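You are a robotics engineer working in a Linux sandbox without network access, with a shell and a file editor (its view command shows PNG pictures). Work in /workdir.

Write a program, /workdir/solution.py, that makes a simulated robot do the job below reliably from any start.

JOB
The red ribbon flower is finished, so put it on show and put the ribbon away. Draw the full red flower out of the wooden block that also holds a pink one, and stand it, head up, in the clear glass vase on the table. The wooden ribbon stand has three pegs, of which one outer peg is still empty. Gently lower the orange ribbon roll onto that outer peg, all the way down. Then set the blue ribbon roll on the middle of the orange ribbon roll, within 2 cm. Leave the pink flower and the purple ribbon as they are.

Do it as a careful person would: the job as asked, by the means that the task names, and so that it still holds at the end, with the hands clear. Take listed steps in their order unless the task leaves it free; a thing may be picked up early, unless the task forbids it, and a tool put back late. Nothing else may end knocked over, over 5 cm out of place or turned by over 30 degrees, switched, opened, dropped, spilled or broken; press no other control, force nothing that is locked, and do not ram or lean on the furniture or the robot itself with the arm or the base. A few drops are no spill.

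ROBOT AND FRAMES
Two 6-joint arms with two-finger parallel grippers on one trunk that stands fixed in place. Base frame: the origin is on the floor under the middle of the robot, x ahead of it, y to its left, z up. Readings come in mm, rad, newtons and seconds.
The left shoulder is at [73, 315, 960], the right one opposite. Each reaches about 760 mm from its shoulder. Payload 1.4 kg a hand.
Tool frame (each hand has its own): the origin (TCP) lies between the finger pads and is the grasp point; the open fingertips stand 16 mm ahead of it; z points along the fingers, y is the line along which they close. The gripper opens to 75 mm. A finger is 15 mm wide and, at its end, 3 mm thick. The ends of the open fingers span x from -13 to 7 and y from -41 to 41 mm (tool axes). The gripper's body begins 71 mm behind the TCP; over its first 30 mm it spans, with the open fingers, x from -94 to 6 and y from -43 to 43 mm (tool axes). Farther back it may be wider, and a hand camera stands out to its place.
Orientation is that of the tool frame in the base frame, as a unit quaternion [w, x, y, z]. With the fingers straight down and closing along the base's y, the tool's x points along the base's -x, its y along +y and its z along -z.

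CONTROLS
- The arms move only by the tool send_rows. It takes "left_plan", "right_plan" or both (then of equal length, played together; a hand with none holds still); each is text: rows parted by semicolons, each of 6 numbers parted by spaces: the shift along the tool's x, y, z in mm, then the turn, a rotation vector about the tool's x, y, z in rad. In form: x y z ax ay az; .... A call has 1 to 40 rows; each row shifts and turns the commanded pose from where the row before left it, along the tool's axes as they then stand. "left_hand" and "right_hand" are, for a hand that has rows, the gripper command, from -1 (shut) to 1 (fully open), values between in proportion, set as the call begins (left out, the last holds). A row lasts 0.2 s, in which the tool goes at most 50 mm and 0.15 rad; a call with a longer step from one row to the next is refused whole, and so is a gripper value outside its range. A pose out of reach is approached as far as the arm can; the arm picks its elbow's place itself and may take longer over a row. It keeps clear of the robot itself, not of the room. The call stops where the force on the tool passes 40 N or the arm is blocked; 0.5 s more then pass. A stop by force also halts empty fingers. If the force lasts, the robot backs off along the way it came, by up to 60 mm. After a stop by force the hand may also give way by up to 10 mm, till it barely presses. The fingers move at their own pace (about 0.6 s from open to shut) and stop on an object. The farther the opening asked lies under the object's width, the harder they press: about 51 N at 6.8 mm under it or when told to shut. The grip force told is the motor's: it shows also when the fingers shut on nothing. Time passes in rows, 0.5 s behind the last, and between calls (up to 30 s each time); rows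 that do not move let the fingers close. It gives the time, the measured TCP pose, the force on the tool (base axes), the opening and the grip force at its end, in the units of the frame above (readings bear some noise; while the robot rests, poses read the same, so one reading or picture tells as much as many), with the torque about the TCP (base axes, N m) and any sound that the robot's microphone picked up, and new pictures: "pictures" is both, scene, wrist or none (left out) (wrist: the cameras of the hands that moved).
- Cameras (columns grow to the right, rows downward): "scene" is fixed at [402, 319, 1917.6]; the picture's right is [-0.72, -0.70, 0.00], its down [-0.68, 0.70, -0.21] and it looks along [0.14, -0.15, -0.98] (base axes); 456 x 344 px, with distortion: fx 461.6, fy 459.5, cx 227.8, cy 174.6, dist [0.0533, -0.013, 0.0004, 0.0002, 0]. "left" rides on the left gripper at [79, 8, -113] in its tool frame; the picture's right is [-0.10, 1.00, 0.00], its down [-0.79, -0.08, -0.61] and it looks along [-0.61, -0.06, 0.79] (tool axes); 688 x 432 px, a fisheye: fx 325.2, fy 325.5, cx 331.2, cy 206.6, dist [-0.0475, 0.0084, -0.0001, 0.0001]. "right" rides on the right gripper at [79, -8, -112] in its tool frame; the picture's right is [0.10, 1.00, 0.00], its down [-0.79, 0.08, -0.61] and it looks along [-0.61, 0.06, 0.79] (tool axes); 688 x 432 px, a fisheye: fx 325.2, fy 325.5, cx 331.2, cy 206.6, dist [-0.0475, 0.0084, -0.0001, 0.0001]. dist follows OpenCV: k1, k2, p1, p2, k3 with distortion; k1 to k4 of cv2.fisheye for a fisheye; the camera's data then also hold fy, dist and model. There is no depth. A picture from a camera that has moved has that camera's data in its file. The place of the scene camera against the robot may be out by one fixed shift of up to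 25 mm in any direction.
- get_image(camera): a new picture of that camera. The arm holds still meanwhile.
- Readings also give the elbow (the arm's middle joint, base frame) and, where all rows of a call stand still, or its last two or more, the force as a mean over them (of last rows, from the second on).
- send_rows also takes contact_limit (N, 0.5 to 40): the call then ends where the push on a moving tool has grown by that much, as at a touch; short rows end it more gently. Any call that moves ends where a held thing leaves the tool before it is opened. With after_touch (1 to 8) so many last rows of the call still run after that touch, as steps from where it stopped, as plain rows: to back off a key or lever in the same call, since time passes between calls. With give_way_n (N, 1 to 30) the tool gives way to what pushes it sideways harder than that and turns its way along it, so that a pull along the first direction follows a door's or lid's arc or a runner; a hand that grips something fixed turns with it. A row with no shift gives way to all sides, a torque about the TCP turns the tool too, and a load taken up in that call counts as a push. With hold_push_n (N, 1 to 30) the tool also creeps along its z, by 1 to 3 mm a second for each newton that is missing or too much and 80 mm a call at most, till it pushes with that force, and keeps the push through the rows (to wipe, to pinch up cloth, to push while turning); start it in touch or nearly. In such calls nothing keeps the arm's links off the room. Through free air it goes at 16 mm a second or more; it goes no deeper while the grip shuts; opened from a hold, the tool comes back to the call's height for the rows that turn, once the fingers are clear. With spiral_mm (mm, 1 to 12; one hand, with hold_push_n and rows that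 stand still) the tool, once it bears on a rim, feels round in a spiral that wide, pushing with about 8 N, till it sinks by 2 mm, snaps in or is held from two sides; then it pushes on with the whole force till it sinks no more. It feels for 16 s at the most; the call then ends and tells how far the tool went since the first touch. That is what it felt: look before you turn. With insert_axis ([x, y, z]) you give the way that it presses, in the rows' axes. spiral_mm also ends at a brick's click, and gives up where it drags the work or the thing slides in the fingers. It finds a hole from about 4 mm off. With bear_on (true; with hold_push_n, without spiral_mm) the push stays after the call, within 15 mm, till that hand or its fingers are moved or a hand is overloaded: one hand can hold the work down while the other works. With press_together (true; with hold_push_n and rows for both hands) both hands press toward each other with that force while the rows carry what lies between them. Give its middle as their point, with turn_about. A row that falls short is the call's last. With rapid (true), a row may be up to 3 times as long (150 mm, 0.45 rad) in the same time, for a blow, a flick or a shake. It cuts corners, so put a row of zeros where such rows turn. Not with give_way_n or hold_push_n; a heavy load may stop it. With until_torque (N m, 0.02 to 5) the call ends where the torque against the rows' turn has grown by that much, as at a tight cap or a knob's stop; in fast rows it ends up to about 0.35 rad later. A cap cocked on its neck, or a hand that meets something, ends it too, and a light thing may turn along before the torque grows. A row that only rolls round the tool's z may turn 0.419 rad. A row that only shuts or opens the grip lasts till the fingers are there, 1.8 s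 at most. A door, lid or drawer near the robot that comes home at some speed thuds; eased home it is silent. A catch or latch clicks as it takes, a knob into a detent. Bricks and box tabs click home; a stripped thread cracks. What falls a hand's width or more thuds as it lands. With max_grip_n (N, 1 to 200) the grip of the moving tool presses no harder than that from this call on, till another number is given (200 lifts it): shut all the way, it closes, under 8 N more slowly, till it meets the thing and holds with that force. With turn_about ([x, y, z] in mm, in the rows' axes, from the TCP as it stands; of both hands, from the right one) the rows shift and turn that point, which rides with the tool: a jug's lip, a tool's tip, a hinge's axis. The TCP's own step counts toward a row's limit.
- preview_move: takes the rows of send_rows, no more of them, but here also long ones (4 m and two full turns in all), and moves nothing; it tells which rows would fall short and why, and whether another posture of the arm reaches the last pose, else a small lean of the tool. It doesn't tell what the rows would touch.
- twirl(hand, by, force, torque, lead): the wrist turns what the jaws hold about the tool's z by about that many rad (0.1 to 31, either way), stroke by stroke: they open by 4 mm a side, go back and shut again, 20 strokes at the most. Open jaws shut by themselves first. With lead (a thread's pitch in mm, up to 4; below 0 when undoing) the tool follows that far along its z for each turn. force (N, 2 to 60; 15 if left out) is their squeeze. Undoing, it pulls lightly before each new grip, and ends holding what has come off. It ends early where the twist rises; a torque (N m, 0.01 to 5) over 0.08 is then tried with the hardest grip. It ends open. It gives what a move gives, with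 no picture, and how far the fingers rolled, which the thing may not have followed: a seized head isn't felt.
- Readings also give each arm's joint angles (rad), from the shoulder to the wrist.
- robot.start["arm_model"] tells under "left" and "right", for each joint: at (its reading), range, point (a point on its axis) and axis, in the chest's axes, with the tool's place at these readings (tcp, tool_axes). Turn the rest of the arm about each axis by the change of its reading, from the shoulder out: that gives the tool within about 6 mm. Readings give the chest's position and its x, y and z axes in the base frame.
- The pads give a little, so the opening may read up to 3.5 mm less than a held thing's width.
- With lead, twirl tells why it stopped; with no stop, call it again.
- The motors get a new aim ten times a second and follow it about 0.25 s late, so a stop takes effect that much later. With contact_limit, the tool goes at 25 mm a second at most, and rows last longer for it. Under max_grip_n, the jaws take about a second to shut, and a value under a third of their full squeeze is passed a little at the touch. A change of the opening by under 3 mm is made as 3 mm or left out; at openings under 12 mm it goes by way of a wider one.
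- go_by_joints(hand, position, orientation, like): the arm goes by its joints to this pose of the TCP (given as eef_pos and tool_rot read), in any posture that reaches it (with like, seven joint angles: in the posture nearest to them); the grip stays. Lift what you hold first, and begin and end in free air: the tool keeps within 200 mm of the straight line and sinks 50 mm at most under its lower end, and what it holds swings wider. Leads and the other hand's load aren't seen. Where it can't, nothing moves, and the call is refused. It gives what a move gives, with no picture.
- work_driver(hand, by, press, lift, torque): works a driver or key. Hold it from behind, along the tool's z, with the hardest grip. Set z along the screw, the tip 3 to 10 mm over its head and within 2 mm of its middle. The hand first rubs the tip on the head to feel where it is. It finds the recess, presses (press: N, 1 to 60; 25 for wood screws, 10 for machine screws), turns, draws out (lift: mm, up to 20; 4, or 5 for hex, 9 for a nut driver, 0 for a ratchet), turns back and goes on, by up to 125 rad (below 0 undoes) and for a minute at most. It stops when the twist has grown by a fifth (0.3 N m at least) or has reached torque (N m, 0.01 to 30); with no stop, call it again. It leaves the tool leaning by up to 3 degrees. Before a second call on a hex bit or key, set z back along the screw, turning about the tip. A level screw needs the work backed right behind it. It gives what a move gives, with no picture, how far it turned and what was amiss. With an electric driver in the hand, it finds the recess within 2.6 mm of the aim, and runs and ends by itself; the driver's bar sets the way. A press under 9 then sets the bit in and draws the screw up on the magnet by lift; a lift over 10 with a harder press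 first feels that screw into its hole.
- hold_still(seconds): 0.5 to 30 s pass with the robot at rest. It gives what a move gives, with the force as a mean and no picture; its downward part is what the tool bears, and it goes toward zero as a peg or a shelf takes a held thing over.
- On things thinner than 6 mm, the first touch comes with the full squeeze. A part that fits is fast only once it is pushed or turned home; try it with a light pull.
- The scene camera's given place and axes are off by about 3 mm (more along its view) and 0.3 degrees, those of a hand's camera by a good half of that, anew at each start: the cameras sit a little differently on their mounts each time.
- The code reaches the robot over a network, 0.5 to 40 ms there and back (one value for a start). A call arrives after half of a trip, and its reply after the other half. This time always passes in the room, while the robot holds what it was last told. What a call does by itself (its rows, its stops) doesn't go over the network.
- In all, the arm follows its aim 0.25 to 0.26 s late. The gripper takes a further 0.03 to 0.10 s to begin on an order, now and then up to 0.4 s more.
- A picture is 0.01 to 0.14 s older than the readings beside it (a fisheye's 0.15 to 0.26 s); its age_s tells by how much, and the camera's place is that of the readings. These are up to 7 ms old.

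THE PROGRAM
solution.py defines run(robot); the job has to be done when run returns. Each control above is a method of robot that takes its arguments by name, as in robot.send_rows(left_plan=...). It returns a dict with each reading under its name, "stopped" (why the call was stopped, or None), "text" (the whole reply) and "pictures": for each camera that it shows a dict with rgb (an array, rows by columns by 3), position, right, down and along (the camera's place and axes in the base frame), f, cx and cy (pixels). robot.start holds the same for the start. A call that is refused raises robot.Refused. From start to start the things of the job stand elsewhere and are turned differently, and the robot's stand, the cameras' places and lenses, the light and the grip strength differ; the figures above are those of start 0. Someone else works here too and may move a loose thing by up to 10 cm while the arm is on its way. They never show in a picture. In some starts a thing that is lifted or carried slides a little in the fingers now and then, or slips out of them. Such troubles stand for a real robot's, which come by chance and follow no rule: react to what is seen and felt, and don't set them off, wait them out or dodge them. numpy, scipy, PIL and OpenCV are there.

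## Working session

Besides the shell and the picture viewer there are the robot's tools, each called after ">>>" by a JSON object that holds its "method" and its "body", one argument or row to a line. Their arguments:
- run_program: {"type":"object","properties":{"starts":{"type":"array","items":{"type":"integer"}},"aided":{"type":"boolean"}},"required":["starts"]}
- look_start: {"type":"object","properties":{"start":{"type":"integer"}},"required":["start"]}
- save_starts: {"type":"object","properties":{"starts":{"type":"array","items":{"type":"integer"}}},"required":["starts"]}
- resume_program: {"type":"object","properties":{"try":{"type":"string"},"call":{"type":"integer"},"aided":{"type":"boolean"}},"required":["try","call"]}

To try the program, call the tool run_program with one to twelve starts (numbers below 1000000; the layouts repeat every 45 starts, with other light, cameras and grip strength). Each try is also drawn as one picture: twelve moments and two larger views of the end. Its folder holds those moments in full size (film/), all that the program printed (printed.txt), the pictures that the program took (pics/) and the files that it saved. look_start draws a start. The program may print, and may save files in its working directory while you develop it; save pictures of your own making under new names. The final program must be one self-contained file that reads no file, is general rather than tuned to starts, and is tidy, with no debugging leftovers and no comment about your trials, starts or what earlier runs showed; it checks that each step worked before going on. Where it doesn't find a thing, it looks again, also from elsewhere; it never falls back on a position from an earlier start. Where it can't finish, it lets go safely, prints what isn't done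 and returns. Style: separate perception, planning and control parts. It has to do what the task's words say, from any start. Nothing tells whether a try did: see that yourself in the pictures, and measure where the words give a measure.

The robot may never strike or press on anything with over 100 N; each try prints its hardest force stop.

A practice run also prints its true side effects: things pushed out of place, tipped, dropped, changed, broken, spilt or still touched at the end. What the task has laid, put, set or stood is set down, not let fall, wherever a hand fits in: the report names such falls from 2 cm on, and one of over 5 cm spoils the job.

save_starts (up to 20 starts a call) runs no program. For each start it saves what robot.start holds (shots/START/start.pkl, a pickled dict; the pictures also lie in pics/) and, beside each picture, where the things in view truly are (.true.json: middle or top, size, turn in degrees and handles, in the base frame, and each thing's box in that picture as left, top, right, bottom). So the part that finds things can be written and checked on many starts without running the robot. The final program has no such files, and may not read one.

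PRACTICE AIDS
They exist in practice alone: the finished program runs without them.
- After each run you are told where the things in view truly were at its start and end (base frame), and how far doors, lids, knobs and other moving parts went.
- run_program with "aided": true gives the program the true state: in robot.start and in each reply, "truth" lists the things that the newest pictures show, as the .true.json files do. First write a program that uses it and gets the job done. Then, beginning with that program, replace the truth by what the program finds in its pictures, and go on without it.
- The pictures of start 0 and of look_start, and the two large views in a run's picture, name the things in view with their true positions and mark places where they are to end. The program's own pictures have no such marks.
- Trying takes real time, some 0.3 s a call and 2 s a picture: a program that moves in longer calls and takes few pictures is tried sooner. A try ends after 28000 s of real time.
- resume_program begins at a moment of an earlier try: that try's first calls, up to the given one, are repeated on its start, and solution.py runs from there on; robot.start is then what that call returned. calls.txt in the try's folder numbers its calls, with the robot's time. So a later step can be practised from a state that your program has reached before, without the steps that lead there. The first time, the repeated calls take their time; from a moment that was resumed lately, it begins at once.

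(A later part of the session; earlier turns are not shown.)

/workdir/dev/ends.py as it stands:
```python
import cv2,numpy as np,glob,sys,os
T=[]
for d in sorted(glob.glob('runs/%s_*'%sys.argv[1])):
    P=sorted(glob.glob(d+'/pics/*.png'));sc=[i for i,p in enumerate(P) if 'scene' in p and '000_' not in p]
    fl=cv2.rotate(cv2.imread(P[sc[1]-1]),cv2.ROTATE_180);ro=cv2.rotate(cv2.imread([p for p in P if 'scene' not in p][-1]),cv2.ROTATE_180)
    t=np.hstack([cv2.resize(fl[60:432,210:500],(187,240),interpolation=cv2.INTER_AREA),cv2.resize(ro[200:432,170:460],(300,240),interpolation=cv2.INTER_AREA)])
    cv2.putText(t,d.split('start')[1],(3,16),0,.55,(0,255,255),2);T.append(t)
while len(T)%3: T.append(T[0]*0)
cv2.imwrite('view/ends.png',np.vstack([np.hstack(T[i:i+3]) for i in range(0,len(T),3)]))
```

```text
truly, at the start (base frame, mm): finished flower middle [571.0, 280.0, 868.0], turned -90.0 degrees; glass vase middle [554.0, 158.0, 825.0], turned 152.0 degrees; ribbon roll middle [420.0, -127.0, 772.0], turned -163.0 degrees; third ribbon stand peg top [580.0, -165.0, 776.0], turned -90.0 degrees; ribbon roll middle [456.0, -30.0, 772.0], turned 107.0 degrees; glued petal middle [405.0, 306.0, 954.0], its own corners [[415.0, 303.0, 949.0], [408.0, 318.0, 962.0], [393.0, 311.0, 962.0], [400.0, 296.0, 949.0]], 84% lying open; finished flower middle [421.0, 280.0, 868.0], turned -90.0 degrees; glued petal middle [433.0, 303.0, 955.0], its own corners [[436.0, 292.0, 951.0], [445.0, 305.0, 965.0], [432.0, 315.0, 964.0], [423.0, 302.0, 950.0]], 78% lying open; glued petal middle [416.0, 300.0, 966.0], its own corners [[424.0, 297.0, 959.0], [423.0, 303.0, 979.0], [407.0, 303.0, 978.0], [408.0, 296.0, 958.0]], 42% lying open; glued petal middle [389.0, 283.0, 954.0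], its own corners [[396.0, 291.0, 949.0], [381.0, 293.0, 963.0], [379.0, 276.0, 962.0], [395.0, 274.0, 949.0]], 84% lying open; glued petal middle [396.0, 280.0, 965.0], its own corners [[400.0, 288.0, 958.0], [393.0, 288.0, 977.0], [393.0, 272.0, 977.0], [400.0, 272.0, 958.0]], 44% lying open; glued petal middle [436.0, 280.0, 967.0], its own corners [[433.0, 272.0, 959.0], [439.0, 272.0, 979.0], [438.0, 288.0, 979.0], [433.0, 288.0, 959.0]], 37% lying open; glued petal middle [445.0, 276.0, 956.0], its own corners [[437.0, 269.0, 950.0], [452.0, 267.0, 965.0], [454.0, 283.0, 966.0], [440.0, 285.0, 950.0]], 80% lying open; glued petal middle [401.0, 256.0, 954.0], its own corners [[398.0, 266.0, 948.0], [389.0, 254.0, 963.0], [403.0, 244.0, 963.0], [412.0, 258.0, 950.0]], 82% lying open; glued petal middle [415.0, 261.0, 966.0], its own corners [[407.0, 264.0, 958.0], [406.0, 258.0, 978.0], [422.0, 257.0, 979.0], [424.0, 263.0, 959.0]], 38% lying open; glued petal middle [426.0, 254.0, 955.0], its own corners [[416.0, 257.0, 950.0], [421.0, 242.0, 964.0], [437.0, 248.0, 965.0], [432.0, 263.0, 951.0]], 81% lying open
truly, at the end (base frame, mm): finished flower middle [571.0, 157.0, 858.0], turned -19.0 degrees; glass vase middle [554.0, 158.0, 825.0], turned 152.0 degrees; ribbon roll middle [580.0, -166.0, 788.0], turned 131.0 degrees; third ribbon stand peg top [580.0, -165.0, 776.0], turned -90.0 degrees; ribbon roll middle [580.0, -166.0, 813.0], turned 123.0 degrees; glued petal middle [404.0, 306.0, 954.0], its own corners [[415.0, 303.0, 949.0], [408.0, 318.0, 962.0], [393.0, 311.0, 962.0], [400.0, 296.0, 949.0]], 86% lying open; glued petal middle [389.0, 283.0, 954.0], its own corners [[396.0, 291.0, 949.0], [381.0, 293.0, 963.0], [379.0, 276.0, 962.0],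 [395.0, 274.0, 949.0]], 85% lying open; glued petal middle [416.0, 300.0, 966.0], its own corners [[424.0, 297.0, 959.0], [423.0, 303.0, 979.0], [407.0, 303.0, 978.0], [408.0, 296.0, 958.0]], 42% lying open; glued petal middle [396.0, 280.0, 965.0], its own corners [[400.0, 288.0, 958.0], [393.0, 288.0, 977.0], [393.0, 272.0, 977.0], [400.0, 272.0, 958.0]], 44% lying open; glued petal middle [433.0, 303.0, 955.0], its own corners [[436.0, 292.0, 951.0], [445.0, 305.0, 965.0], [431.0, 315.0, 964.0], [423.0, 302.0, 950.0]], 78% lying open; glued petal middle [401.0, 256.0, 954.0], its own corners [[398.0, 266.0, 948.0], [389.0, 254.0, 963.0], [403.0, 244.0, 963.0], [412.0, 258.0, 950.0]], 83% lying open; glued petal middle [436.0, 280.0, 967.0], its own corners [[433.0, 272.0, 959.0], [439.0, 272.0, 979.0], [438.0, 288.0, 979.0], [433.0, 288.0, 959.0]], 38% lying open; glued petal middle [415.0, 261.0, 966.0], its own corners [[407.0, 264.0, 958.0], [406.0, 258.0, 978.0], [422.0, 257.0, 979.0], [424.0, 263.0, 959.0]], 39% lying open; finished flower middle [421.0, 280.0, 868.0], turned -90.0 degrees; glued petal middle [445.0, 276.0, 956.0], its own corners [[437.0, 269.0, 950.0], [452.0, 267.0, 965.0], [454.0, 283.0, 966.0], [440.0, 285.0, 950.0]], 80% lying open; glued petal middle [426.0, 254.0, 955.0], its own corners [[416.0, 257.0, 950.0], [421.0, 242.0, 964.0], [437.0, 248.0, 965.0], [432.0, 263.0, 951.0]], 81% lying open
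```

```bash
cd /workdir; for d in runs/043_*; do echo "$d: $(tr '\n' '|' < $d/printed.txt) scenes $(ls $d/pics/*scene.png | wc -l) pics $(ls $d/pics/*.png | wc -l)"; done; python dev/ends.py 043; ls runs/043_start302111/pics/*.png | xargs -n1 basename | sed 's/.png//;s/_\(.\).*/\1/' | tr '\n' ' '
```

```text
runs/043_start113155:  scenes 4 pics 55
runs/043_start28388:  scenes 4 pics 55
runs/043_start302111:  scenes 4 pics 69
runs/043_start38568:  scenes 4 pics 58
runs/043_start554671:  scenes 4 pics 57
runs/043_start567444:  scenes 4 pics 56
runs/043_start587058:  scenes 4 pics 59
runs/043_start700445:  scenes 4 pics 54
runs/043_start755062:  scenes 4 pics 56
runs/043_start796654:  scenes 4 pics 59
runs/043_start840878:  scenes 4 pics 54
000l 000r 000s 011s 014l 019l 022l 026l 030l 033l 036l 038l 041l 048l 051s 054r 057r 060r 062r 064r 072r 074r 077r 079r 082r 084r 086r 088r 091r 093r 096r 098r 101r 103r 105r 108r 110r 112r 114r 117r 119r 121r 123r 127r 129s 131r 135r 137r 140r 142r 149r 151r 154r 156r 158r 161r 163r 165r 167r 170r 172r 174r 176r 178r 180r 182r 184r 187r 190r 
```

View /workdir/view/ends.png

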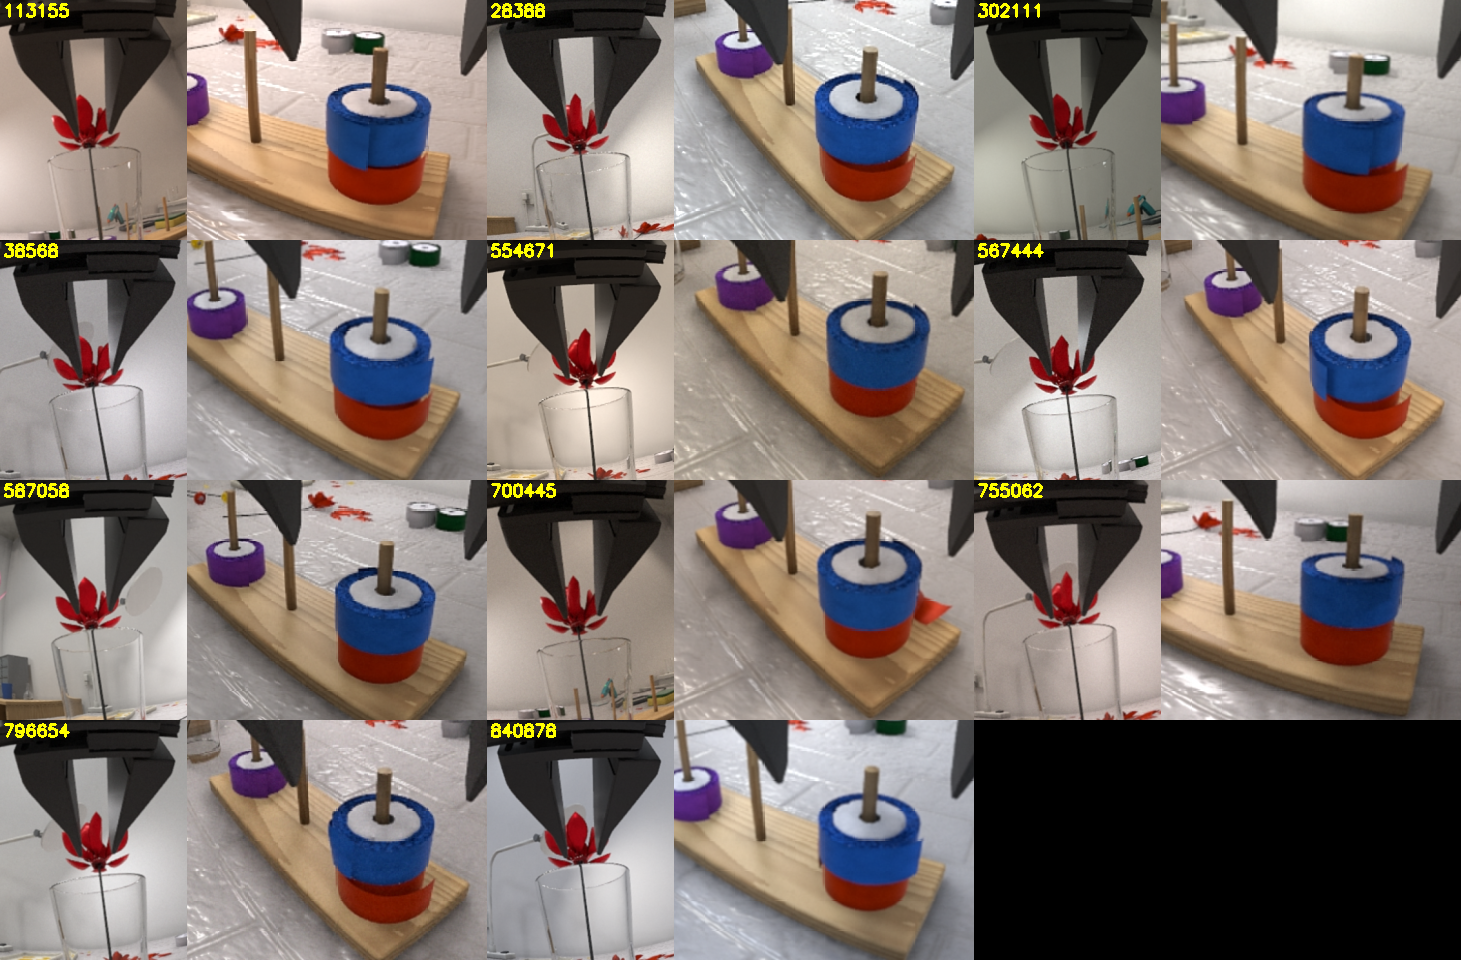

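>>> {"method": "run_program", "body": {
  "starts": [848695,658599,31208,34286,368431,692190,134527,716860,63692,509340,294644]
}}

```text
start 848695: the program ran to its end; ended at 290 s after 176 calls; force stops 0; side effects: none; picture: runs/044_start848695/film.png
truly, at the start (base frame, mm): finished flower middle [571.0, 280.0, 868.0], turned -90.0 degrees; glass vase middle [567.0, 143.0, 825.0], turned -112.0 degrees; ribbon roll middle [432.0, -150.0, 772.0], turned 133.0 degrees; third ribbon stand peg top [580.0, -165.0, 776.0], turned -90.0 degrees; ribbon roll middle [446.0, -42.0, 772.0], turned 149.0 degrees; glued petal middle [405.0, 306.0, 954.0], its own corners [[415.0, 303.0, 949.0], [408.0, 318.0, 962.0], [393.0, 311.0, 962.0], [400.0, 296.0, 949.0]], 84% lying open; finished flower middle [421.0, 280.0, 868.0], turned -90.0 degrees; glued petal middle [433.0, 303.0, 955.0], its own corners [[436.0, 292.0, 951.0], [445.0, 305.0, 965.0], [432.0, 315.0, 964.0], [423.0, 302.0, 950.0]], 78% lying open; glued petal middle [416.0, 300.0, 966.0], its own corners [[424.0, 297.0, 959.0], [423.0, 303.0, 979.0], [407.0, 303.0, 978.0], [408.0, 296.0, 958.0]], 42% lying open; glued petal middle [389.0, 283.0, 954.0], its own corners [[396.0, 291.0, 949.0], [381.0, 293.0, 963.0], [379.0, 276.0, 962.0], [395.0, 274.0, 949.0]], 84% lying open; glued petal middle [396.0, 280.0, 965.0], its own corners [[400.0, 288.0, 958.0], [393.0, 288.0, 977.0], [393.0, 272.0, 977.0], [400.0, 272.0, 958.0]], 44% lying open; glued petal middle [436.0, 280.0, 967.0], its own corners [[433.0, 272.0, 959.0], [439.0, 272.0, 979.0], [438.0, 288.0, 979.0], [433.0, 288.0, 959.0]], 37% lying open; glued petal middle [445.0, 276.0, 956.0], its own corners [[437.0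, 269.0, 950.0], [452.0, 267.0, 965.0], [454.0, 283.0, 966.0], [440.0, 285.0, 950.0]], 80% lying open; glued petal middle [401.0, 256.0, 954.0], its own corners [[398.0, 266.0, 948.0], [389.0, 254.0, 963.0], [403.0, 244.0, 963.0], [412.0, 258.0, 950.0]], 82% lying open; glued petal middle [415.0, 261.0, 966.0], its own corners [[407.0, 264.0, 958.0], [406.0, 258.0, 978.0], [422.0, 257.0, 979.0], [424.0, 263.0, 959.0]], 38% lying open; ribbon end middle [414.0, -167.0, 773.0], its own corners [[408.0, -135.0, 760.0], [442.0, -184.0, 760.0], [442.0, -184.0, 785.0], [408.0, -135.0, 785.0]], 16% lying open
truly, at the end (base frame, mm): finished flower middle [583.0, 141.0, 858.0], turned -26.0 degrees; glass vase middle [567.0, 143.0, 825.0], turned -112.0 degrees; ribbon roll middle [582.0, -166.0, 788.0], turned 127.0 degrees; third ribbon stand peg top [582.0, -165.0, 776.0], turned -90.0 degrees; ribbon roll middle [582.0, -166.0, 813.0], turned 154.0 degrees; glued petal middle [404.0, 306.0, 954.0], its own corners [[415.0, 303.0, 949.0], [408.0, 318.0, 962.0], [393.0, 311.0, 962.0], [400.0, 296.0, 949.0]], 85% lying open; glued petal middle [389.0, 283.0, 954.0], its own corners [[396.0, 291.0, 949.0], [381.0, 293.0, 963.0], [378.0, 276.0, 962.0], [395.0, 274.0, 949.0]], 85% lying open; glued petal middle [416.0, 300.0, 966.0], its own corners [[424.0, 297.0, 959.0], [423.0, 303.0, 979.0], [407.0, 303.0, 978.0], [408.0, 296.0, 958.0]], 42% lying open; glued petal middle [396.0, 280.0, 965.0], its own corners [[400.0, 288.0, 958.0], [393.0, 288.0, 977.0], [393.0, 272.0, 977.0], [400.0, 272.0, 958.0]], 44% lying open; glued petal middle [433.0, 303.0, 955.0], its own corners [[436.0, 292.0, 951.0], [445.0, 305.0, 965.0], [431.0, 315.0, 964.0], [423.0, 302.0, 950.0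]], 78% lying open; glued petal middle [401.0, 256.0, 954.0], its own corners [[398.0, 266.0, 948.0], [389.0, 254.0, 963.0], [403.0, 244.0, 963.0], [412.0, 258.0, 950.0]], 82% lying open; glued petal middle [436.0, 280.0, 967.0], its own corners [[433.0, 272.0, 959.0], [439.0, 272.0, 979.0], [438.0, 288.0, 979.0], [433.0, 288.0, 959.0]], 38% lying open; glued petal middle [415.0, 261.0, 966.0], its own corners [[407.0, 264.0, 958.0], [406.0, 258.0, 978.0], [422.0, 257.0, 979.0], [424.0, 263.0, 959.0]], 39% lying open; finished flower middle [421.0, 280.0, 868.0], turned -90.0 degrees; glued petal middle [445.0, 276.0, 956.0], its own corners [[437.0, 269.0, 950.0], [452.0, 267.0, 965.0], [454.0, 283.0, 966.0], [440.0, 285.0, 950.0]], 80% lying open; glued petal middle [426.0, 254.0, 955.0], its own corners [[416.0, 257.0, 950.0], [421.0, 242.0, 964.0], [437.0, 248.0, 965.0], [432.0, 263.0, 951.0]], 81% lying open

start 658599: the program ran to its end; ended at 376 s after 228 calls; force stops 0; side effects: none; picture: runs/044_start658599/film.png
truly, at the start (base frame, mm): finished flower middle [621.0, 230.0, 868.0], turned -90.0 degrees; glass vase middle [548.0, 123.0, 825.0], turned 25.0 degrees; ribbon roll middle [503.0, -268.0, 772.0], turned 107.0 degrees; third ribbon stand peg top [630.0, -215.0, 776.0], turned -90.0 degrees; ribbon roll middle [464.0, -71.0, 772.0], turned -132.0 degrees; ribbon end middle [480.0, -276.0, 773.0], its own corners [[488.0, -244.0, 760.0], [498.0, -302.0, 760.0], [498.0, -303.0, 785.0], [488.0, -244.0, 785.0]], 16% lying open; glued petal middle [439.0, 233.0, 954.0], its own corners [[446.0, 241.0, 949.0], [431.0, 243.0, 963.0], [429.0, 226.0, 962.0], [445.0, 224.0, 949.0]], 84% lying open; glued petal middle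 [455.0, 256.0, 954.0], its own corners [[465.0, 253.0, 949.0], [458.0, 268.0, 962.0], [443.0, 261.0, 962.0], [450.0, 246.0, 949.0]], 84% lying open; glued petal middle [446.0, 230.0, 965.0], its own corners [[450.0, 238.0, 958.0], [443.0, 238.0, 977.0], [443.0, 222.0, 977.0], [450.0, 222.0, 958.0]], 44% lying open; finished flower middle [471.0, 230.0, 868.0], turned -90.0 degrees; glued petal middle [451.0, 206.0, 954.0], its own corners [[448.0, 216.0, 948.0], [439.0, 204.0, 963.0], [453.0, 194.0, 963.0], [462.0, 208.0, 950.0]], 82% lying open; glued petal middle [466.0, 250.0, 966.0], its own corners [[474.0, 247.0, 959.0], [473.0, 253.0, 979.0], [457.0, 253.0, 978.0], [458.0, 246.0, 958.0]], 42% lying open; glued petal middle [483.0, 253.0, 955.0], its own corners [[486.0, 242.0, 951.0], [495.0, 255.0, 965.0], [482.0, 265.0, 964.0], [473.0, 252.0, 950.0]], 78% lying open; glued petal middle [465.0, 211.0, 966.0], its own corners [[457.0, 214.0, 958.0], [456.0, 208.0, 978.0], [472.0, 207.0, 979.0], [474.0, 213.0, 959.0]], 38% lying open; glued petal middle [476.0, 204.0, 955.0], its own corners [[466.0, 207.0, 950.0], [471.0, 192.0, 964.0], [487.0, 198.0, 965.0], [482.0, 213.0, 951.0]], 81% lying open; glued petal middle [486.0, 230.0, 967.0], its own corners [[483.0, 222.0, 959.0], [489.0, 222.0, 979.0], [488.0, 238.0, 979.0], [483.0, 238.0, 959.0]], 37% lying open
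truly, at the end (base frame, mm): finished flower middle [562.0, 130.0, 858.0], turned 6.0 degrees; glass vase middle [548.0, 122.0, 825.0], turned 26.0 degrees; ribbon roll middle [641.0, -215.0, 788.0], turned 130.0 degrees; third ribbon stand peg top [640.0, -215.0, 776.0], turned -88.0 degrees; ribbon roll middle [639.0, -215.0, 813.0], turned -171.0 degrees; glued petal middle [455.0, 256.0, 954.0], its own corners [[465.0, 253.0, 949.0], [458.0, 268.0, 962.0], [443.0, 261.0, 962.0], [450.0, 246.0, 949.0]], 85% lying open; glued petal middle [439.0, 233.0, 954.0], its own corners [[446.0, 241.0, 949.0], [431.0, 243.0, 963.0], [429.0, 226.0, 962.0], [445.0, 224.0, 949.0]], 85% lying open; glued petal middle [466.0, 250.0, 966.0], its own corners [[474.0, 247.0, 959.0], [473.0, 253.0, 979.0], [457.0, 253.0, 978.0], [458.0, 246.0, 958.0]], 42% lying open; glued petal middle [446.0, 230.0, 965.0], its own corners [[450.0, 238.0, 958.0], [443.0, 238.0, 977.0], [443.0, 222.0, 977.0], [450.0, 222.0, 958.0]], 44% lying open; glued petal middle [483.0, 253.0, 955.0], its own corners [[486.0, 242.0, 951.0], [495.0, 255.0, 965.0], [482.0, 265.0, 964.0], [473.0, 252.0, 950.0]], 78% lying open; glued petal middle [451.0, 206.0, 954.0], its own corners [[448.0, 216.0, 948.0], [439.0, 204.0, 963.0], [453.0, 194.0, 963.0], [462.0, 208.0, 950.0]], 82% lying open; glued petal middle [486.0, 230.0, 967.0], its own corners [[483.0, 222.0, 959.0], [489.0, 222.0, 979.0], [488.0, 238.0, 979.0], [483.0, 238.0, 959.0]], 37% lying open; glued petal middle [465.0, 211.0, 966.0], its own corners [[457.0, 214.0, 958.0], [456.0, 208.0, 978.0], [472.0, 207.0, 979.0], [474.0, 213.0, 959.0]], 38% lying open; finished flower middle [471.0, 230.0, 868.0], turned -90.0 degrees; glued petal middle [495.0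, 226.0, 956.0], its own corners [[487.0, 219.0, 950.0], [502.0, 217.0, 965.0], [504.0, 233.0, 966.0], [490.0, 235.0, 950.0]], 80% lying open; glued petal middle [476.0, 204.0, 955.0], its own corners [[466.0, 207.0, 950.0], [471.0, 192.0, 964.0], [487.0, 198.0, 965.0], [482.0, 213.0, 951.0]], 81% lying open

start 31208: the program ran to its end; ended at 209 s after 128 calls; force stops 0; side effects: none; picture: runs/044_start31208/film.png
truly, at the start (base frame, mm): finished flower middle [571.0, 280.0, 868.0], turned -90.0 degrees; glass vase middle [458.0, 150.0, 825.0], turned -41.0 degrees; ribbon roll middle [455.0, -204.0, 772.0], turned 15.0 degrees; third ribbon stand peg top [580.0, -165.0, 776.0], turned -90.0 degrees; ribbon roll middle [486.0, -85.0, 772.0], turned 22.0 degrees; glued petal middle [405.0, 306.0, 954.0], its own corners [[415.0, 303.0, 949.0], [408.0, 318.0, 962.0], [393.0, 311.0, 962.0], [400.0, 296.0, 949.0]], 84% lying open; finished flower middle [421.0, 280.0, 868.0], turned -90.0 degrees; glued petal middle [433.0, 303.0, 955.0], its own corners [[436.0, 292.0, 951.0], [445.0, 305.0, 965.0], [432.0, 315.0, 964.0], [423.0, 302.0, 950.0]], 78% lying open; glued petal middle [416.0, 300.0, 966.0], its own corners [[424.0, 297.0, 959.0], [423.0, 303.0, 979.0], [407.0, 303.0, 978.0], [408.0, 296.0, 958.0]], 42% lying open; glued petal middle [389.0, 283.0, 954.0], its own corners [[396.0, 291.0, 949.0], [381.0, 293.0, 963.0], [379.0, 276.0, 962.0], [395.0, 274.0, 949.0]], 84% lying open; glued petal middle [397.0, 280.0, 965.0], its own corners [[400.0, 288.0, 958.0], [393.0, 288.0, 977.0], [393.0, 272.0, 977.0], [400.0, 272.0, 958.0]], 44% lying open; glued petal middle [436.0, 280.0, 967.0], its own corners [[433.0,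 272.0, 959.0], [439.0, 272.0, 979.0], [438.0, 288.0, 979.0], [433.0, 288.0, 959.0]], 37% lying open; glued petal middle [445.0, 276.0, 956.0], its own corners [[437.0, 269.0, 950.0], [452.0, 267.0, 965.0], [454.0, 283.0, 966.0], [440.0, 285.0, 950.0]], 80% lying open; glued petal middle [401.0, 256.0, 954.0], its own corners [[398.0, 266.0, 948.0], [389.0, 254.0, 963.0], [403.0, 244.0, 963.0], [412.0, 258.0, 950.0]], 82% lying open; glued petal middle [415.0, 261.0, 966.0], its own corners [[407.0, 264.0, 958.0], [406.0, 258.0, 978.0], [422.0, 257.0, 979.0], [424.0, 263.0, 959.0]], 38% lying open; ribbon end middle [448.0, -180.0, 773.0], its own corners [[479.0, -190.0, 760.0], [421.0, -197.0, 760.0], [421.0, -197.0, 785.0], [479.0, -190.0, 785.0]], 16% lying open
truly, at the end (base frame, mm): finished flower middle [473.0, 155.0, 858.0], turned -20.0 degrees; glass vase middle [458.0, 150.0, 825.0], turned -41.0 degrees; ribbon roll middle [580.0, -166.0, 788.0], turned 92.0 degrees; third ribbon stand peg top [580.0, -165.0, 776.0], turned -90.0 degrees; ribbon roll middle [580.0, -166.0, 813.0], turned 35.0 degrees; glued petal middle [404.0, 306.0, 954.0], its own corners [[415.0, 303.0, 949.0], [408.0, 318.0, 962.0], [393.0, 311.0, 962.0], [400.0, 296.0, 949.0]], 85% lying open; glued petal middle [389.0, 283.0, 954.0], its own corners [[396.0, 291.0, 949.0], [381.0, 293.0, 963.0], [378.0, 276.0, 962.0], [395.0, 274.0, 949.0]], 85% lying open; glued petal middle [416.0, 300.0, 966.0], its own corners [[424.0, 297.0, 959.0], [423.0, 303.0, 979.0], [407.0, 302.0, 978.0], [408.0, 296.0, 958.0]], 42% lying open; glued petal middle [396.0, 280.0, 965.0], its own corners [[400.0, 288.0, 958.0], [393.0, 288.0, 977.0], [393.0, 272.0, 977.0], [400.0, 272.0, 958.0]],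 44% lying open; glued petal middle [433.0, 303.0, 955.0], its own corners [[436.0, 292.0, 951.0], [445.0, 305.0, 965.0], [431.0, 314.0, 964.0], [423.0, 302.0, 950.0]], 78% lying open; glued petal middle [401.0, 256.0, 954.0], its own corners [[398.0, 266.0, 948.0], [389.0, 254.0, 963.0], [403.0, 244.0, 963.0], [412.0, 258.0, 950.0]], 83% lying open; glued petal middle [415.0, 261.0, 966.0], its own corners [[407.0, 264.0, 958.0], [406.0, 258.0, 978.0], [422.0, 257.0, 979.0], [424.0, 263.0, 959.0]], 39% lying open; glued petal middle [436.0, 280.0, 967.0], its own corners [[433.0, 272.0, 959.0], [439.0, 272.0, 979.0], [438.0, 288.0, 979.0], [433.0, 288.0, 959.0]], 36% lying open; finished flower middle [420.0, 280.0, 868.0], turned -90.0 degrees; glued petal middle [444.0, 276.0, 956.0], its own corners [[437.0, 269.0, 950.0], [452.0, 267.0, 965.0], [454.0, 283.0, 966.0], [440.0, 285.0, 950.0]], 80% lying open; glued petal middle [426.0, 254.0, 955.0], its own corners [[416.0, 257.0, 950.0], [421.0, 242.0, 964.0], [436.0, 248.0, 965.0], [432.0, 263.0, 951.0]], 81% lying open

start 34286: the program ran to its end; ended at 223 s after 141 calls; force stops 0; side effects: none; picture: runs/044_start34286/film.png
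truly, at the start (base frame, mm): finished flower middle [621.0, 230.0, 868.0], turned -90.0 degrees; glass vase middle [510.0, 120.0, 825.0], turned -14.0 degrees; ribbon roll middle [545.0, -280.0, 772.0], turned -3.0 degrees; third ribbon stand peg top [630.0, -215.0, 776.0], turned -90.0 degrees; ribbon roll middle [495.0, -145.0, 772.0], turned 170.0 degrees; glued petal middle [439.0, 233.0, 954.0], its own corners [[446.0, 241.0, 949.0], [431.0, 243.0, 963.0], [429.0, 226.0, 962.0], [445.0, 224.0, 949.0]], 84% lying open; glued petal middle [455.0, 256.0, 954.0], its own corners [[465.0, 253.0, 949.0], [458.0, 268.0, 962.0], [443.0, 261.0, 962.0], [450.0, 246.0, 949.0]], 84% lying open; glued petal middle [446.0, 230.0, 965.0], its own corners [[450.0, 238.0, 958.0], [443.0, 238.0, 977.0], [443.0, 222.0, 977.0], [450.0, 222.0, 958.0]], 44% lying open; finished flower middle [471.0, 230.0, 868.0], turned -90.0 degrees; glued petal middle [451.0, 206.0, 954.0], its own corners [[448.0, 216.0, 948.0], [439.0, 204.0, 963.0], [453.0, 194.0, 963.0], [462.0, 208.0, 950.0]], 82% lying open; glued petal middle [466.0, 250.0, 966.0], its own corners [[474.0, 247.0, 959.0], [473.0, 253.0, 979.0], [457.0, 253.0, 978.0], [458.0, 246.0, 958.0]], 42% lying open; ribbon end middle [546.0, -255.0, 773.0], its own corners [[572.0, -274.0, 760.0], [514.0, -263.0, 760.0], [514.0, -263.0, 785.0], [572.0, -274.0, 785.0]], 15% lying open; glued petal middle [483.0, 253.0, 955.0], its own corners [[486.0, 242.0, 951.0], [495.0, 255.0, 965.0], [482.0, 265.0, 964.0], [473.0, 252.0, 950.0]], 78% lying open; ribbon end middle [470.0, -158.0, 773.0], its own corners [[466.0, -140.0, 760.0], [479.0, -174.0, 760.0], [480.0, -174.0, 785.0], [466.0, -140.0, 785.0]], 18% lying open; glued petal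 middle [465.0, 211.0, 966.0], its own corners [[457.0, 214.0, 958.0], [456.0, 208.0, 978.0], [472.0, 207.0, 979.0], [474.0, 213.0, 959.0]], 38% lying open; glued petal middle [476.0, 204.0, 955.0], its own corners [[466.0, 207.0, 950.0], [471.0, 192.0, 964.0], [487.0, 198.0, 965.0], [482.0, 213.0, 951.0]], 81% lying open
truly, at the end (base frame, mm): finished flower middle [525.0, 126.0, 858.0], turned -2.0 degrees; glass vase middle [510.0, 120.0, 825.0], turned -14.0 degrees; ribbon roll middle [631.0, -216.0, 788.0], turned 63.0 degrees; third ribbon stand peg top [630.0, -215.0, 776.0], turned -90.0 degrees; ribbon roll middle [630.0, -216.0, 814.0], turned 170.0 degrees; glued petal middle [454.0, 256.0, 954.0], its own corners [[465.0, 253.0, 949.0], [457.0, 268.0, 962.0], [442.0, 261.0, 962.0], [450.0, 246.0, 949.0]], 83% lying open; glued petal middle [438.0, 233.0, 954.0], its own corners [[446.0, 241.0, 949.0], [430.0, 243.0, 963.0], [428.0, 226.0, 962.0], [444.0, 224.0, 949.0]], 85% lying open; glued petal middle [465.0, 250.0, 966.0], its own corners [[474.0, 247.0, 959.0], [473.0, 253.0, 979.0], [456.0, 252.0, 978.0], [457.0, 246.0, 958.0]], 43% lying open; glued petal middle [446.0, 230.0, 965.0], its own corners [[449.0, 238.0, 958.0], [443.0, 238.0, 977.0], [442.0, 222.0, 977.0], [449.0, 222.0, 958.0]], 43% lying open; glued petal middle [483.0, 253.0, 955.0], its own corners [[486.0, 242.0, 951.0], [495.0, 255.0, 965.0], [481.0, 264.0, 964.0], [473.0, 252.0, 950.0]], 78% lying open; glued petal middle [451.0, 206.0, 954.0], its own corners [[447.0, 216.0, 948.0], [439.0, 204.0, 963.0], [452.0, 194.0, 963.0], [462.0, 208.0, 950.0]], 83% lying open; glued petal middle [464.0, 211.0, 966.0], its own corners [[457.0, 214.0, 958.0], [455.0, 208.0, 978.0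], [472.0, 207.0, 979.0], [473.0, 213.0, 959.0]], 38% lying open; glued petal middle [485.0, 230.0, 967.0], its own corners [[482.0, 222.0, 959.0], [488.0, 222.0, 979.0], [488.0, 238.0, 979.0], [482.0, 238.0, 959.0]], 39% lying open; finished flower middle [470.0, 230.0, 868.0], turned -90.0 degrees; glued petal middle [494.0, 226.0, 956.0], its own corners [[487.0, 219.0, 950.0], [501.0, 217.0, 965.0], [503.0, 233.0, 966.0], [489.0, 235.0, 950.0]], 78% lying open; glued petal middle [476.0, 204.0, 955.0], its own corners [[466.0, 207.0, 950.0], [471.0, 192.0, 964.0], [486.0, 198.0, 965.0], [481.0, 213.0, 951.0]], 81% lying open

start 368431: the program ran to its end; ended at 215 s after 137 calls; force stops 0; side effects: none; picture: runs/044_start368431/film.png
truly, at the start (base frame, mm): finished flower middle [521.0, 330.0, 868.0], turned -90.0 degrees; glass vase middle [424.0, 230.0, 825.0], turned -84.0 degrees; ribbon roll middle [365.0, -233.0, 772.0], turned -7.0 degrees; third ribbon stand peg top [530.0, -115.0, 776.0], turned -90.0 degrees; ribbon roll middle [392.0, 32.0, 772.0], turned -17.0 degrees; ribbon end middle [367.0, -208.0, 773.0], its own corners [[393.0, -229.0, 760.0], [336.0, -214.0, 760.0], [336.0, -214.0, 785.0], [393.0, -229.0, 785.0]], 16% lying open; glued petal middle [355.0, 356.0, 954.0], its own corners [[365.0, 353.0, 949.0], [358.0, 368.0, 962.0], [343.0, 361.0, 962.0], [350.0, 346.0, 949.0]], 84% lying open; glued petal middle [383.0, 353.0, 955.0], its own corners [[386.0, 342.0, 951.0], [395.0, 355.0, 965.0], [382.0, 365.0, 964.0], [373.0, 352.0, 950.0]], 78% lying open; glued petal middle [366.0, 350.0, 966.0], its own corners [[374.0, 347.0, 959.0], [373.0, 353.0, 979.0], [357.0, 353.0, 978.0], [358.0, 346.0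, 958.0]], 42% lying open; glued petal middle [339.0, 333.0, 954.0], its own corners [[346.0, 341.0, 949.0], [331.0, 343.0, 963.0], [329.0, 326.0, 962.0], [345.0, 324.0, 949.0]], 84% lying open; finished flower middle [371.0, 330.0, 868.0], turned -90.0 degrees; glued petal middle [346.0, 330.0, 965.0], its own corners [[350.0, 338.0, 958.0], [343.0, 338.0, 977.0], [343.0, 322.0, 977.0], [350.0, 322.0, 958.0]], 44% lying open; glued petal middle [386.0, 330.0, 967.0], its own corners [[383.0, 322.0, 959.0], [389.0, 322.0, 979.0], [388.0, 338.0, 979.0], [383.0, 338.0, 959.0]], 37% lying open; glued petal middle [395.0, 326.0, 956.0], its own corners [[387.0, 319.0, 950.0], [402.0, 317.0, 965.0], [404.0, 333.0, 966.0], [390.0, 335.0, 950.0]], 80% lying open; glued petal middle [351.0, 306.0, 954.0], its own corners [[348.0, 316.0, 948.0], [339.0, 304.0, 963.0], [353.0, 294.0, 963.0], [362.0, 308.0, 950.0]], 82% lying open; glued petal middle [365.0, 311.0, 966.0], its own corners [[357.0, 314.0, 958.0], [356.0, 308.0, 978.0], [372.0, 307.0, 979.0], [374.0, 313.0, 959.0]], 38% lying open
truly, at the end (base frame, mm): finished flower middle [436.0, 241.0, 858.0], turned 12.0 degrees; glass vase middle [424.0, 230.0, 825.0], turned -84.0 degrees; ribbon roll middle [531.0, -114.0, 788.0], turned -58.0 degrees; third ribbon stand peg top [531.0, -115.0, 776.0], turned -90.0 degrees; ribbon roll middle [531.0, -116.0, 813.0], turned -20.0 degrees; glued petal middle [354.0, 356.0, 954.0], its own corners [[365.0, 353.0, 949.0], [358.0, 368.0, 962.0], [343.0, 361.0, 962.0], [350.0, 346.0, 949.0]], 85% lying open; glued petal middle [339.0, 333.0, 954.0], its own corners [[346.0, 341.0, 949.0], [331.0, 343.0, 963.0], [328.0, 326.0, 962.0], [345.0, 324.0, 949.0]], 84% lying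 open; glued petal middle [366.0, 350.0, 966.0], its own corners [[374.0, 347.0, 959.0], [373.0, 353.0, 979.0], [357.0, 352.0, 978.0], [358.0, 346.0, 958.0]], 42% lying open; glued petal middle [346.0, 330.0, 965.0], its own corners [[350.0, 338.0, 958.0], [343.0, 338.0, 977.0], [343.0, 322.0, 977.0], [350.0, 322.0, 958.0]], 44% lying open; glued petal middle [383.0, 353.0, 955.0], its own corners [[386.0, 342.0, 951.0], [395.0, 355.0, 965.0], [381.0, 365.0, 964.0], [373.0, 352.0, 950.0]], 78% lying open; glued petal middle [351.0, 306.0, 954.0], its own corners [[348.0, 316.0, 948.0], [339.0, 304.0, 963.0], [353.0, 294.0, 963.0], [362.0, 308.0, 950.0]], 83% lying open; glued petal middle [386.0, 330.0, 967.0], its own corners [[383.0, 322.0, 959.0], [389.0, 322.0, 979.0], [388.0, 338.0, 979.0], [383.0, 338.0, 959.0]], 37% lying open; glued petal middle [365.0, 311.0, 966.0], its own corners [[357.0, 314.0, 958.0], [356.0, 308.0, 978.0], [372.0, 307.0, 979.0], [374.0, 313.0, 959.0]], 39% lying open; glued petal middle [395.0, 326.0, 956.0], its own corners [[387.0, 319.0, 950.0], [402.0, 317.0, 965.0], [404.0, 333.0, 966.0], [390.0, 335.0, 950.0]], 80% lying open; finished flower middle [371.0, 330.0, 868.0], turned -90.0 degrees; glued petal middle [376.0, 304.0, 955.0], its own corners [[366.0, 307.0, 950.0], [371.0, 292.0, 964.0], [387.0, 298.0, 965.0], [382.0, 313.0, 951.0]], 80% lying open

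start 692190: the program ran to its end; ended at 409 s after 261 calls; force stops 0; side effects: none; picture: runs/044_start692190/film.png
truly, at the start (base frame, mm): finished flower middle [671.0, 480.0, 868.0], turned -90.0 degrees; glass vase middle [564.0, 234.0, 825.0], turned -84.0 degrees; ribbon roll middle [576.0, -68.0, 772.0], turned -24.0 degrees; third ribbon stand peg top [680.0, 35.0, 776.0], turned -90.0 degrees; ribbon roll middle [544.0, 133.0, 772.0], turned -34.0 degrees; glued petal middle [489.0, 483.0, 954.0], its own corners [[496.0, 491.0, 949.0], [481.0, 493.0, 963.0], [479.0, 476.0, 962.0], [495.0, 474.0, 949.0]], 84% lying open; glued petal middle [505.0, 506.0, 954.0], its own corners [[515.0, 503.0, 949.0], [508.0, 518.0, 962.0], [493.0, 511.0, 962.0], [500.0, 496.0, 949.0]], 84% lying open; glued petal middle [496.0, 480.0, 965.0], its own corners [[500.0, 488.0, 958.0], [493.0, 488.0, 977.0], [493.0, 472.0, 977.0], [500.0, 472.0, 958.0]], 44% lying open; glued petal middle [516.0, 500.0, 966.0], its own corners [[524.0, 497.0, 959.0], [523.0, 503.0, 979.0], [507.0, 503.0, 978.0], [508.0, 496.0, 958.0]], 42% lying open; finished flower middle [521.0, 480.0, 868.0], turned -90.0 degrees; glued petal middle [501.0, 456.0, 954.0], its own corners [[498.0, 466.0, 948.0], [489.0, 454.0, 963.0], [503.0, 444.0, 963.0], [512.0, 458.0, 950.0]], 82% lying open; glued petal middle [533.0, 503.0, 955.0], its own corners [[536.0, 492.0, 951.0], [545.0, 505.0, 965.0], [532.0, 515.0, 964.0], [523.0, 502.0, 950.0]], 78% lying open; glued petal middle [515.0, 461.0, 966.0], its own corners [[507.0, 464.0, 958.0], [506.0, 458.0, 978.0], [522.0, 457.0, 979.0], [524.0, 463.0, 959.0]], 38% lying open; glued petal middle [536.0, 480.0, 967.0],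 its own corners [[533.0, 472.0, 959.0], [539.0, 472.0, 979.0], [538.0, 488.0, 979.0], [533.0, 488.0, 959.0]], 37% lying open; glued petal middle [526.0, 454.0, 955.0], its own corners [[516.0, 457.0, 950.0], [521.0, 442.0, 964.0], [537.0, 448.0, 965.0], [532.0, 463.0, 951.0]], 81% lying open; glued petal middle [545.0, 476.0, 956.0], its own corners [[537.0, 469.0, 950.0], [552.0, 467.0, 965.0], [554.0, 483.0, 966.0], [540.0, 485.0, 950.0]], 80% lying open
truly, at the end (base frame, mm): finished flower middle [581.0, 235.0, 858.0], turned -155.0 degrees; glass vase middle [564.0, 235.0, 825.0], turned -85.0 degrees; ribbon roll middle [687.0, 31.0, 788.0], turned 50.0 degrees; third ribbon stand peg top [685.0, 32.0, 776.0], turned -89.0 degrees; ribbon roll middle [686.0, 31.0, 813.0], turned -54.0 degrees; glued petal middle [489.0, 483.0, 954.0], its own corners [[496.0, 491.0, 949.0], [481.0, 493.0, 963.0], [478.0, 476.0, 962.0], [495.0, 474.0, 949.0]], 86% lying open; glued petal middle [496.0, 480.0, 965.0], its own corners [[500.0, 488.0, 958.0], [493.0, 488.0, 977.0], [493.0, 472.0, 977.0], [500.0, 472.0, 958.0]], 44% lying open; glued petal middle [501.0, 456.0, 954.0], its own corners [[498.0, 466.0, 948.0], [489.0, 454.0, 963.0], [503.0, 444.0, 963.0], [512.0, 458.0, 950.0]], 83% lying open; glued petal middle [504.0, 506.0, 954.0], its own corners [[515.0, 503.0, 949.0], [508.0, 518.0, 962.0], [493.0, 511.0, 962.0], [500.0, 496.0, 949.0]], 85% lying open; glued petal middle [515.0, 461.0, 966.0], its own corners [[507.0, 464.0, 958.0], [506.0, 458.0, 978.0], [522.0, 457.0, 979.0], [524.0, 463.0, 959.0]], 39% lying open; glued petal middle [516.0, 500.0, 966.0], its own corners [[524.0, 497.0, 959.0], [523.0, 503.0, 979.0], [507.0, 502.0, 978.0], [508.0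, 496.0, 958.0]], 41% lying open; glued petal middle [526.0, 454.0, 955.0], its own corners [[516.0, 457.0, 950.0], [521.0, 442.0, 964.0], [536.0, 448.0, 965.0], [532.0, 463.0, 951.0]], 81% lying open; glued petal middle [535.0, 480.0, 967.0], its own corners [[532.0, 472.0, 959.0], [538.0, 472.0, 979.0], [538.0, 488.0, 979.0], [533.0, 488.0, 959.0]], 38% lying open; glued petal middle [533.0, 503.0, 955.0], its own corners [[536.0, 492.0, 951.0], [545.0, 505.0, 965.0], [531.0, 515.0, 964.0], [523.0, 502.0, 950.0]], 77% lying open; finished flower middle [520.0, 480.0, 868.0], turned -90.0 degrees; glued petal middle [544.0, 476.0, 956.0], its own corners [[537.0, 469.0, 950.0], [552.0, 467.0, 965.0], [553.0, 483.0, 966.0], [540.0, 485.0, 950.0]], 79% lying open
Trouble: the orange roll is not seen well in the fingers

start 134527: the program ran to its end; ended at 209 s after 129 calls; force stops 0; side effects: none; picture: runs/044_start134527/film.png
truly, at the start (base frame, mm): finished flower middle [471.0, 280.0, 868.0], turned -90.0 degrees; glass vase middle [390.0, 182.0, 825.0], turned -79.0 degrees; ribbon roll middle [377.0, -292.0, 772.0], turned 24.0 degrees; third ribbon stand peg top [480.0, -165.0, 776.0], turned -90.0 degrees; ribbon roll middle [344.0, -163.0, 772.0], turned 100.0 degrees; ribbon end middle [366.0, -270.0, 773.0], its own corners [[399.0, -274.0, 760.0], [342.0, -291.0, 760.0], [342.0, -291.0, 785.0], [399.0, -274.0, 785.0]], 14% lying open; glued petal middle [333.0, 303.0, 955.0], its own corners [[336.0, 292.0, 951.0], [345.0, 305.0, 965.0], [332.0, 315.0, 964.0], [323.0, 302.0, 950.0]], 78% lying open; glued petal middle [455.0, 306.0, 953.0], its own corners [[465.0, 303.0, 949.0], [458.0, 318.0, 962.0], [443.0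, 311.0, 961.0], [450.0, 297.0, 948.0]], 86% lying open; finished flower middle [321.0, 280.0, 868.0], turned -90.0 degrees; glued petal middle [305.0, 306.0, 954.0], its own corners [[315.0, 303.0, 949.0], [308.0, 318.0, 962.0], [293.0, 311.0, 962.0], [300.0, 296.0, 949.0]], 84% lying open; glued petal middle [316.0, 300.0, 966.0], its own corners [[324.0, 297.0, 959.0], [323.0, 303.0, 979.0], [307.0, 303.0, 978.0], [308.0, 296.0, 958.0]], 42% lying open; glued petal middle [439.0, 284.0, 954.0], its own corners [[446.0, 291.0, 949.0], [431.0, 293.0, 963.0], [429.0, 277.0, 962.0], [445.0, 275.0, 949.0]], 83% lying open; glued petal middle [345.0, 276.0, 956.0], its own corners [[337.0, 269.0, 950.0], [352.0, 267.0, 965.0], [354.0, 283.0, 966.0], [340.0, 285.0, 950.0]], 80% lying open; glued petal middle [336.0, 280.0, 967.0], its own corners [[333.0, 272.0, 959.0], [339.0, 272.0, 979.0], [338.0, 288.0, 979.0], [333.0, 288.0, 959.0]], 37% lying open; glued petal middle [466.0, 299.0, 966.0], its own corners [[475.0, 296.0, 959.0], [474.0, 302.0, 979.0], [457.0, 302.0, 978.0], [458.0, 296.0, 958.0]], 40% lying open; glued petal middle [483.0, 303.0, 956.0], its own corners [[486.0, 293.0, 951.0], [494.0, 305.0, 965.0], [480.0, 315.0, 965.0], [472.0, 303.0, 950.0]], 77% lying open
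truly, at the end (base frame, mm): finished flower middle [402.0, 193.0, 858.0], turned 17.0 degrees; glass vase middle [390.0, 182.0, 825.0], turned -79.0 degrees; ribbon roll middle [481.0, -166.0, 788.0], turned 110.0 degrees; third ribbon stand peg top [480.0, -165.0, 776.0], turned -90.0 degrees; ribbon roll middle [481.0, -166.0, 813.0], turned 176.0 degrees; glued petal middle [304.0, 306.0, 954.0], its own corners [[315.0, 303.0, 949.0], [307.0, 318.0, 962.0], [292.0, 311.0, 962.0], [300.0, 296.0, 949.0]], 84% lying open; glued petal middle [315.0, 300.0, 966.0], its own corners [[324.0, 297.0, 959.0], [323.0, 303.0, 979.0], [306.0, 302.0, 978.0], [307.0, 296.0, 958.0]], 41% lying open; glued petal middle [333.0, 303.0, 955.0], its own corners [[336.0, 292.0, 951.0], [345.0, 305.0, 965.0], [331.0, 315.0, 964.0], [323.0, 302.0, 950.0]], 77% lying open; glued petal middle [288.0, 283.0, 954.0], its own corners [[296.0, 291.0, 949.0], [280.0, 293.0, 963.0], [278.0, 276.0, 962.0], [294.0, 274.0, 949.0]], 86% lying open; glued petal middle [296.0, 280.0, 965.0], its own corners [[299.0, 288.0, 958.0], [293.0, 288.0, 977.0], [292.0, 272.0, 977.0], [299.0, 272.0, 958.0]], 44% lying open; glued petal middle [335.0, 280.0, 967.0], its own corners [[332.0, 272.0, 959.0], [338.0, 272.0, 979.0], [338.0, 288.0, 979.0], [332.0, 288.0, 959.0]], 37% lying open; glued petal middle [315.0, 261.0, 966.0], its own corners [[307.0, 264.0, 958.0], [306.0, 258.0, 978.0], [322.0, 257.0, 979.0], [323.0, 263.0, 959.0]], 38% lying open; glued petal middle [344.0, 276.0, 956.0], its own corners [[337.0, 269.0, 950.0], [352.0, 267.0, 965.0], [353.0, 283.0, 966.0], [339.0, 285.0, 950.0]], 78% lying open; glued petal middle [301.0, 256.0, 954.0], its own corners [[298.0, 266.0, 948.0], [289.0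, 254.0, 963.0], [302.0, 244.0, 963.0], [312.0, 258.0, 950.0]], 82% lying open; finished flower middle [320.0, 280.0, 868.0], turned -90.0 degrees; glued petal middle [326.0, 254.0, 955.0], its own corners [[316.0, 257.0, 950.0], [321.0, 242.0, 964.0], [336.0, 248.0, 965.0], [332.0, 263.0, 951.0]], 81% lying open

start 716860: the program ran to its end; ended at 234 s after 139 calls; force stops 0; side effects: none; picture: runs/044_start716860/film.png
truly, at the start (base frame, mm): finished flower middle [571.0, 480.0, 868.0], turned -90.0 degrees; glass vase middle [491.0, 365.0, 825.0], turned -8.0 degrees; ribbon roll middle [422.0, -107.0, 772.0], turned -124.0 degrees; third ribbon stand peg top [580.0, 35.0, 776.0], turned -90.0 degrees; ribbon roll middle [411.0, 110.0, 772.0], turned 133.0 degrees; glued petal middle [389.0, 483.0, 954.0], its own corners [[396.0, 491.0, 949.0], [381.0, 493.0, 963.0], [379.0, 476.0, 962.0], [395.0, 474.0, 949.0]], 84% lying open; glued petal middle [405.0, 506.0, 954.0], its own corners [[415.0, 503.0, 949.0], [408.0, 518.0, 962.0], [393.0, 511.0, 962.0], [400.0, 496.0, 949.0]], 84% lying open; glued petal middle [396.0, 480.0, 965.0], its own corners [[400.0, 488.0, 958.0], [393.0, 488.0, 977.0], [393.0, 472.0, 977.0], [400.0, 472.0, 958.0]], 44% lying open; finished flower middle [421.0, 480.0, 868.0], turned -90.0 degrees; ribbon end middle [443.0, -120.0, 773.0], its own corners [[413.0, -134.0, 760.0], [452.0, -90.0, 760.0], [452.0, -90.0, 785.0], [413.0, -134.0, 785.0]], 14% lying open; glued petal middle [416.0, 500.0, 966.0], its own corners [[424.0, 497.0, 959.0], [423.0, 503.0, 979.0], [407.0, 503.0, 978.0], [408.0, 496.0, 958.0]], 42% lying open; glued petal middle [401.0, 456.0, 954.0], its own corners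 [[398.0, 466.0, 948.0], [389.0, 454.0, 963.0], [403.0, 444.0, 963.0], [412.0, 458.0, 950.0]], 82% lying open; glued petal middle [433.0, 503.0, 955.0], its own corners [[436.0, 492.0, 951.0], [445.0, 505.0, 965.0], [432.0, 515.0, 964.0], [423.0, 502.0, 950.0]], 78% lying open; glued petal middle [415.0, 461.0, 966.0], its own corners [[407.0, 464.0, 958.0], [406.0, 458.0, 978.0], [422.0, 457.0, 979.0], [424.0, 463.0, 959.0]], 38% lying open; glued petal middle [436.0, 480.0, 967.0], its own corners [[433.0, 472.0, 959.0], [439.0, 472.0, 979.0], [438.0, 488.0, 979.0], [433.0, 488.0, 959.0]], 37% lying open; glued petal middle [426.0, 454.0, 955.0], its own corners [[416.0, 457.0, 950.0], [421.0, 442.0, 964.0], [437.0, 448.0, 965.0], [432.0, 463.0, 951.0]], 81% lying open
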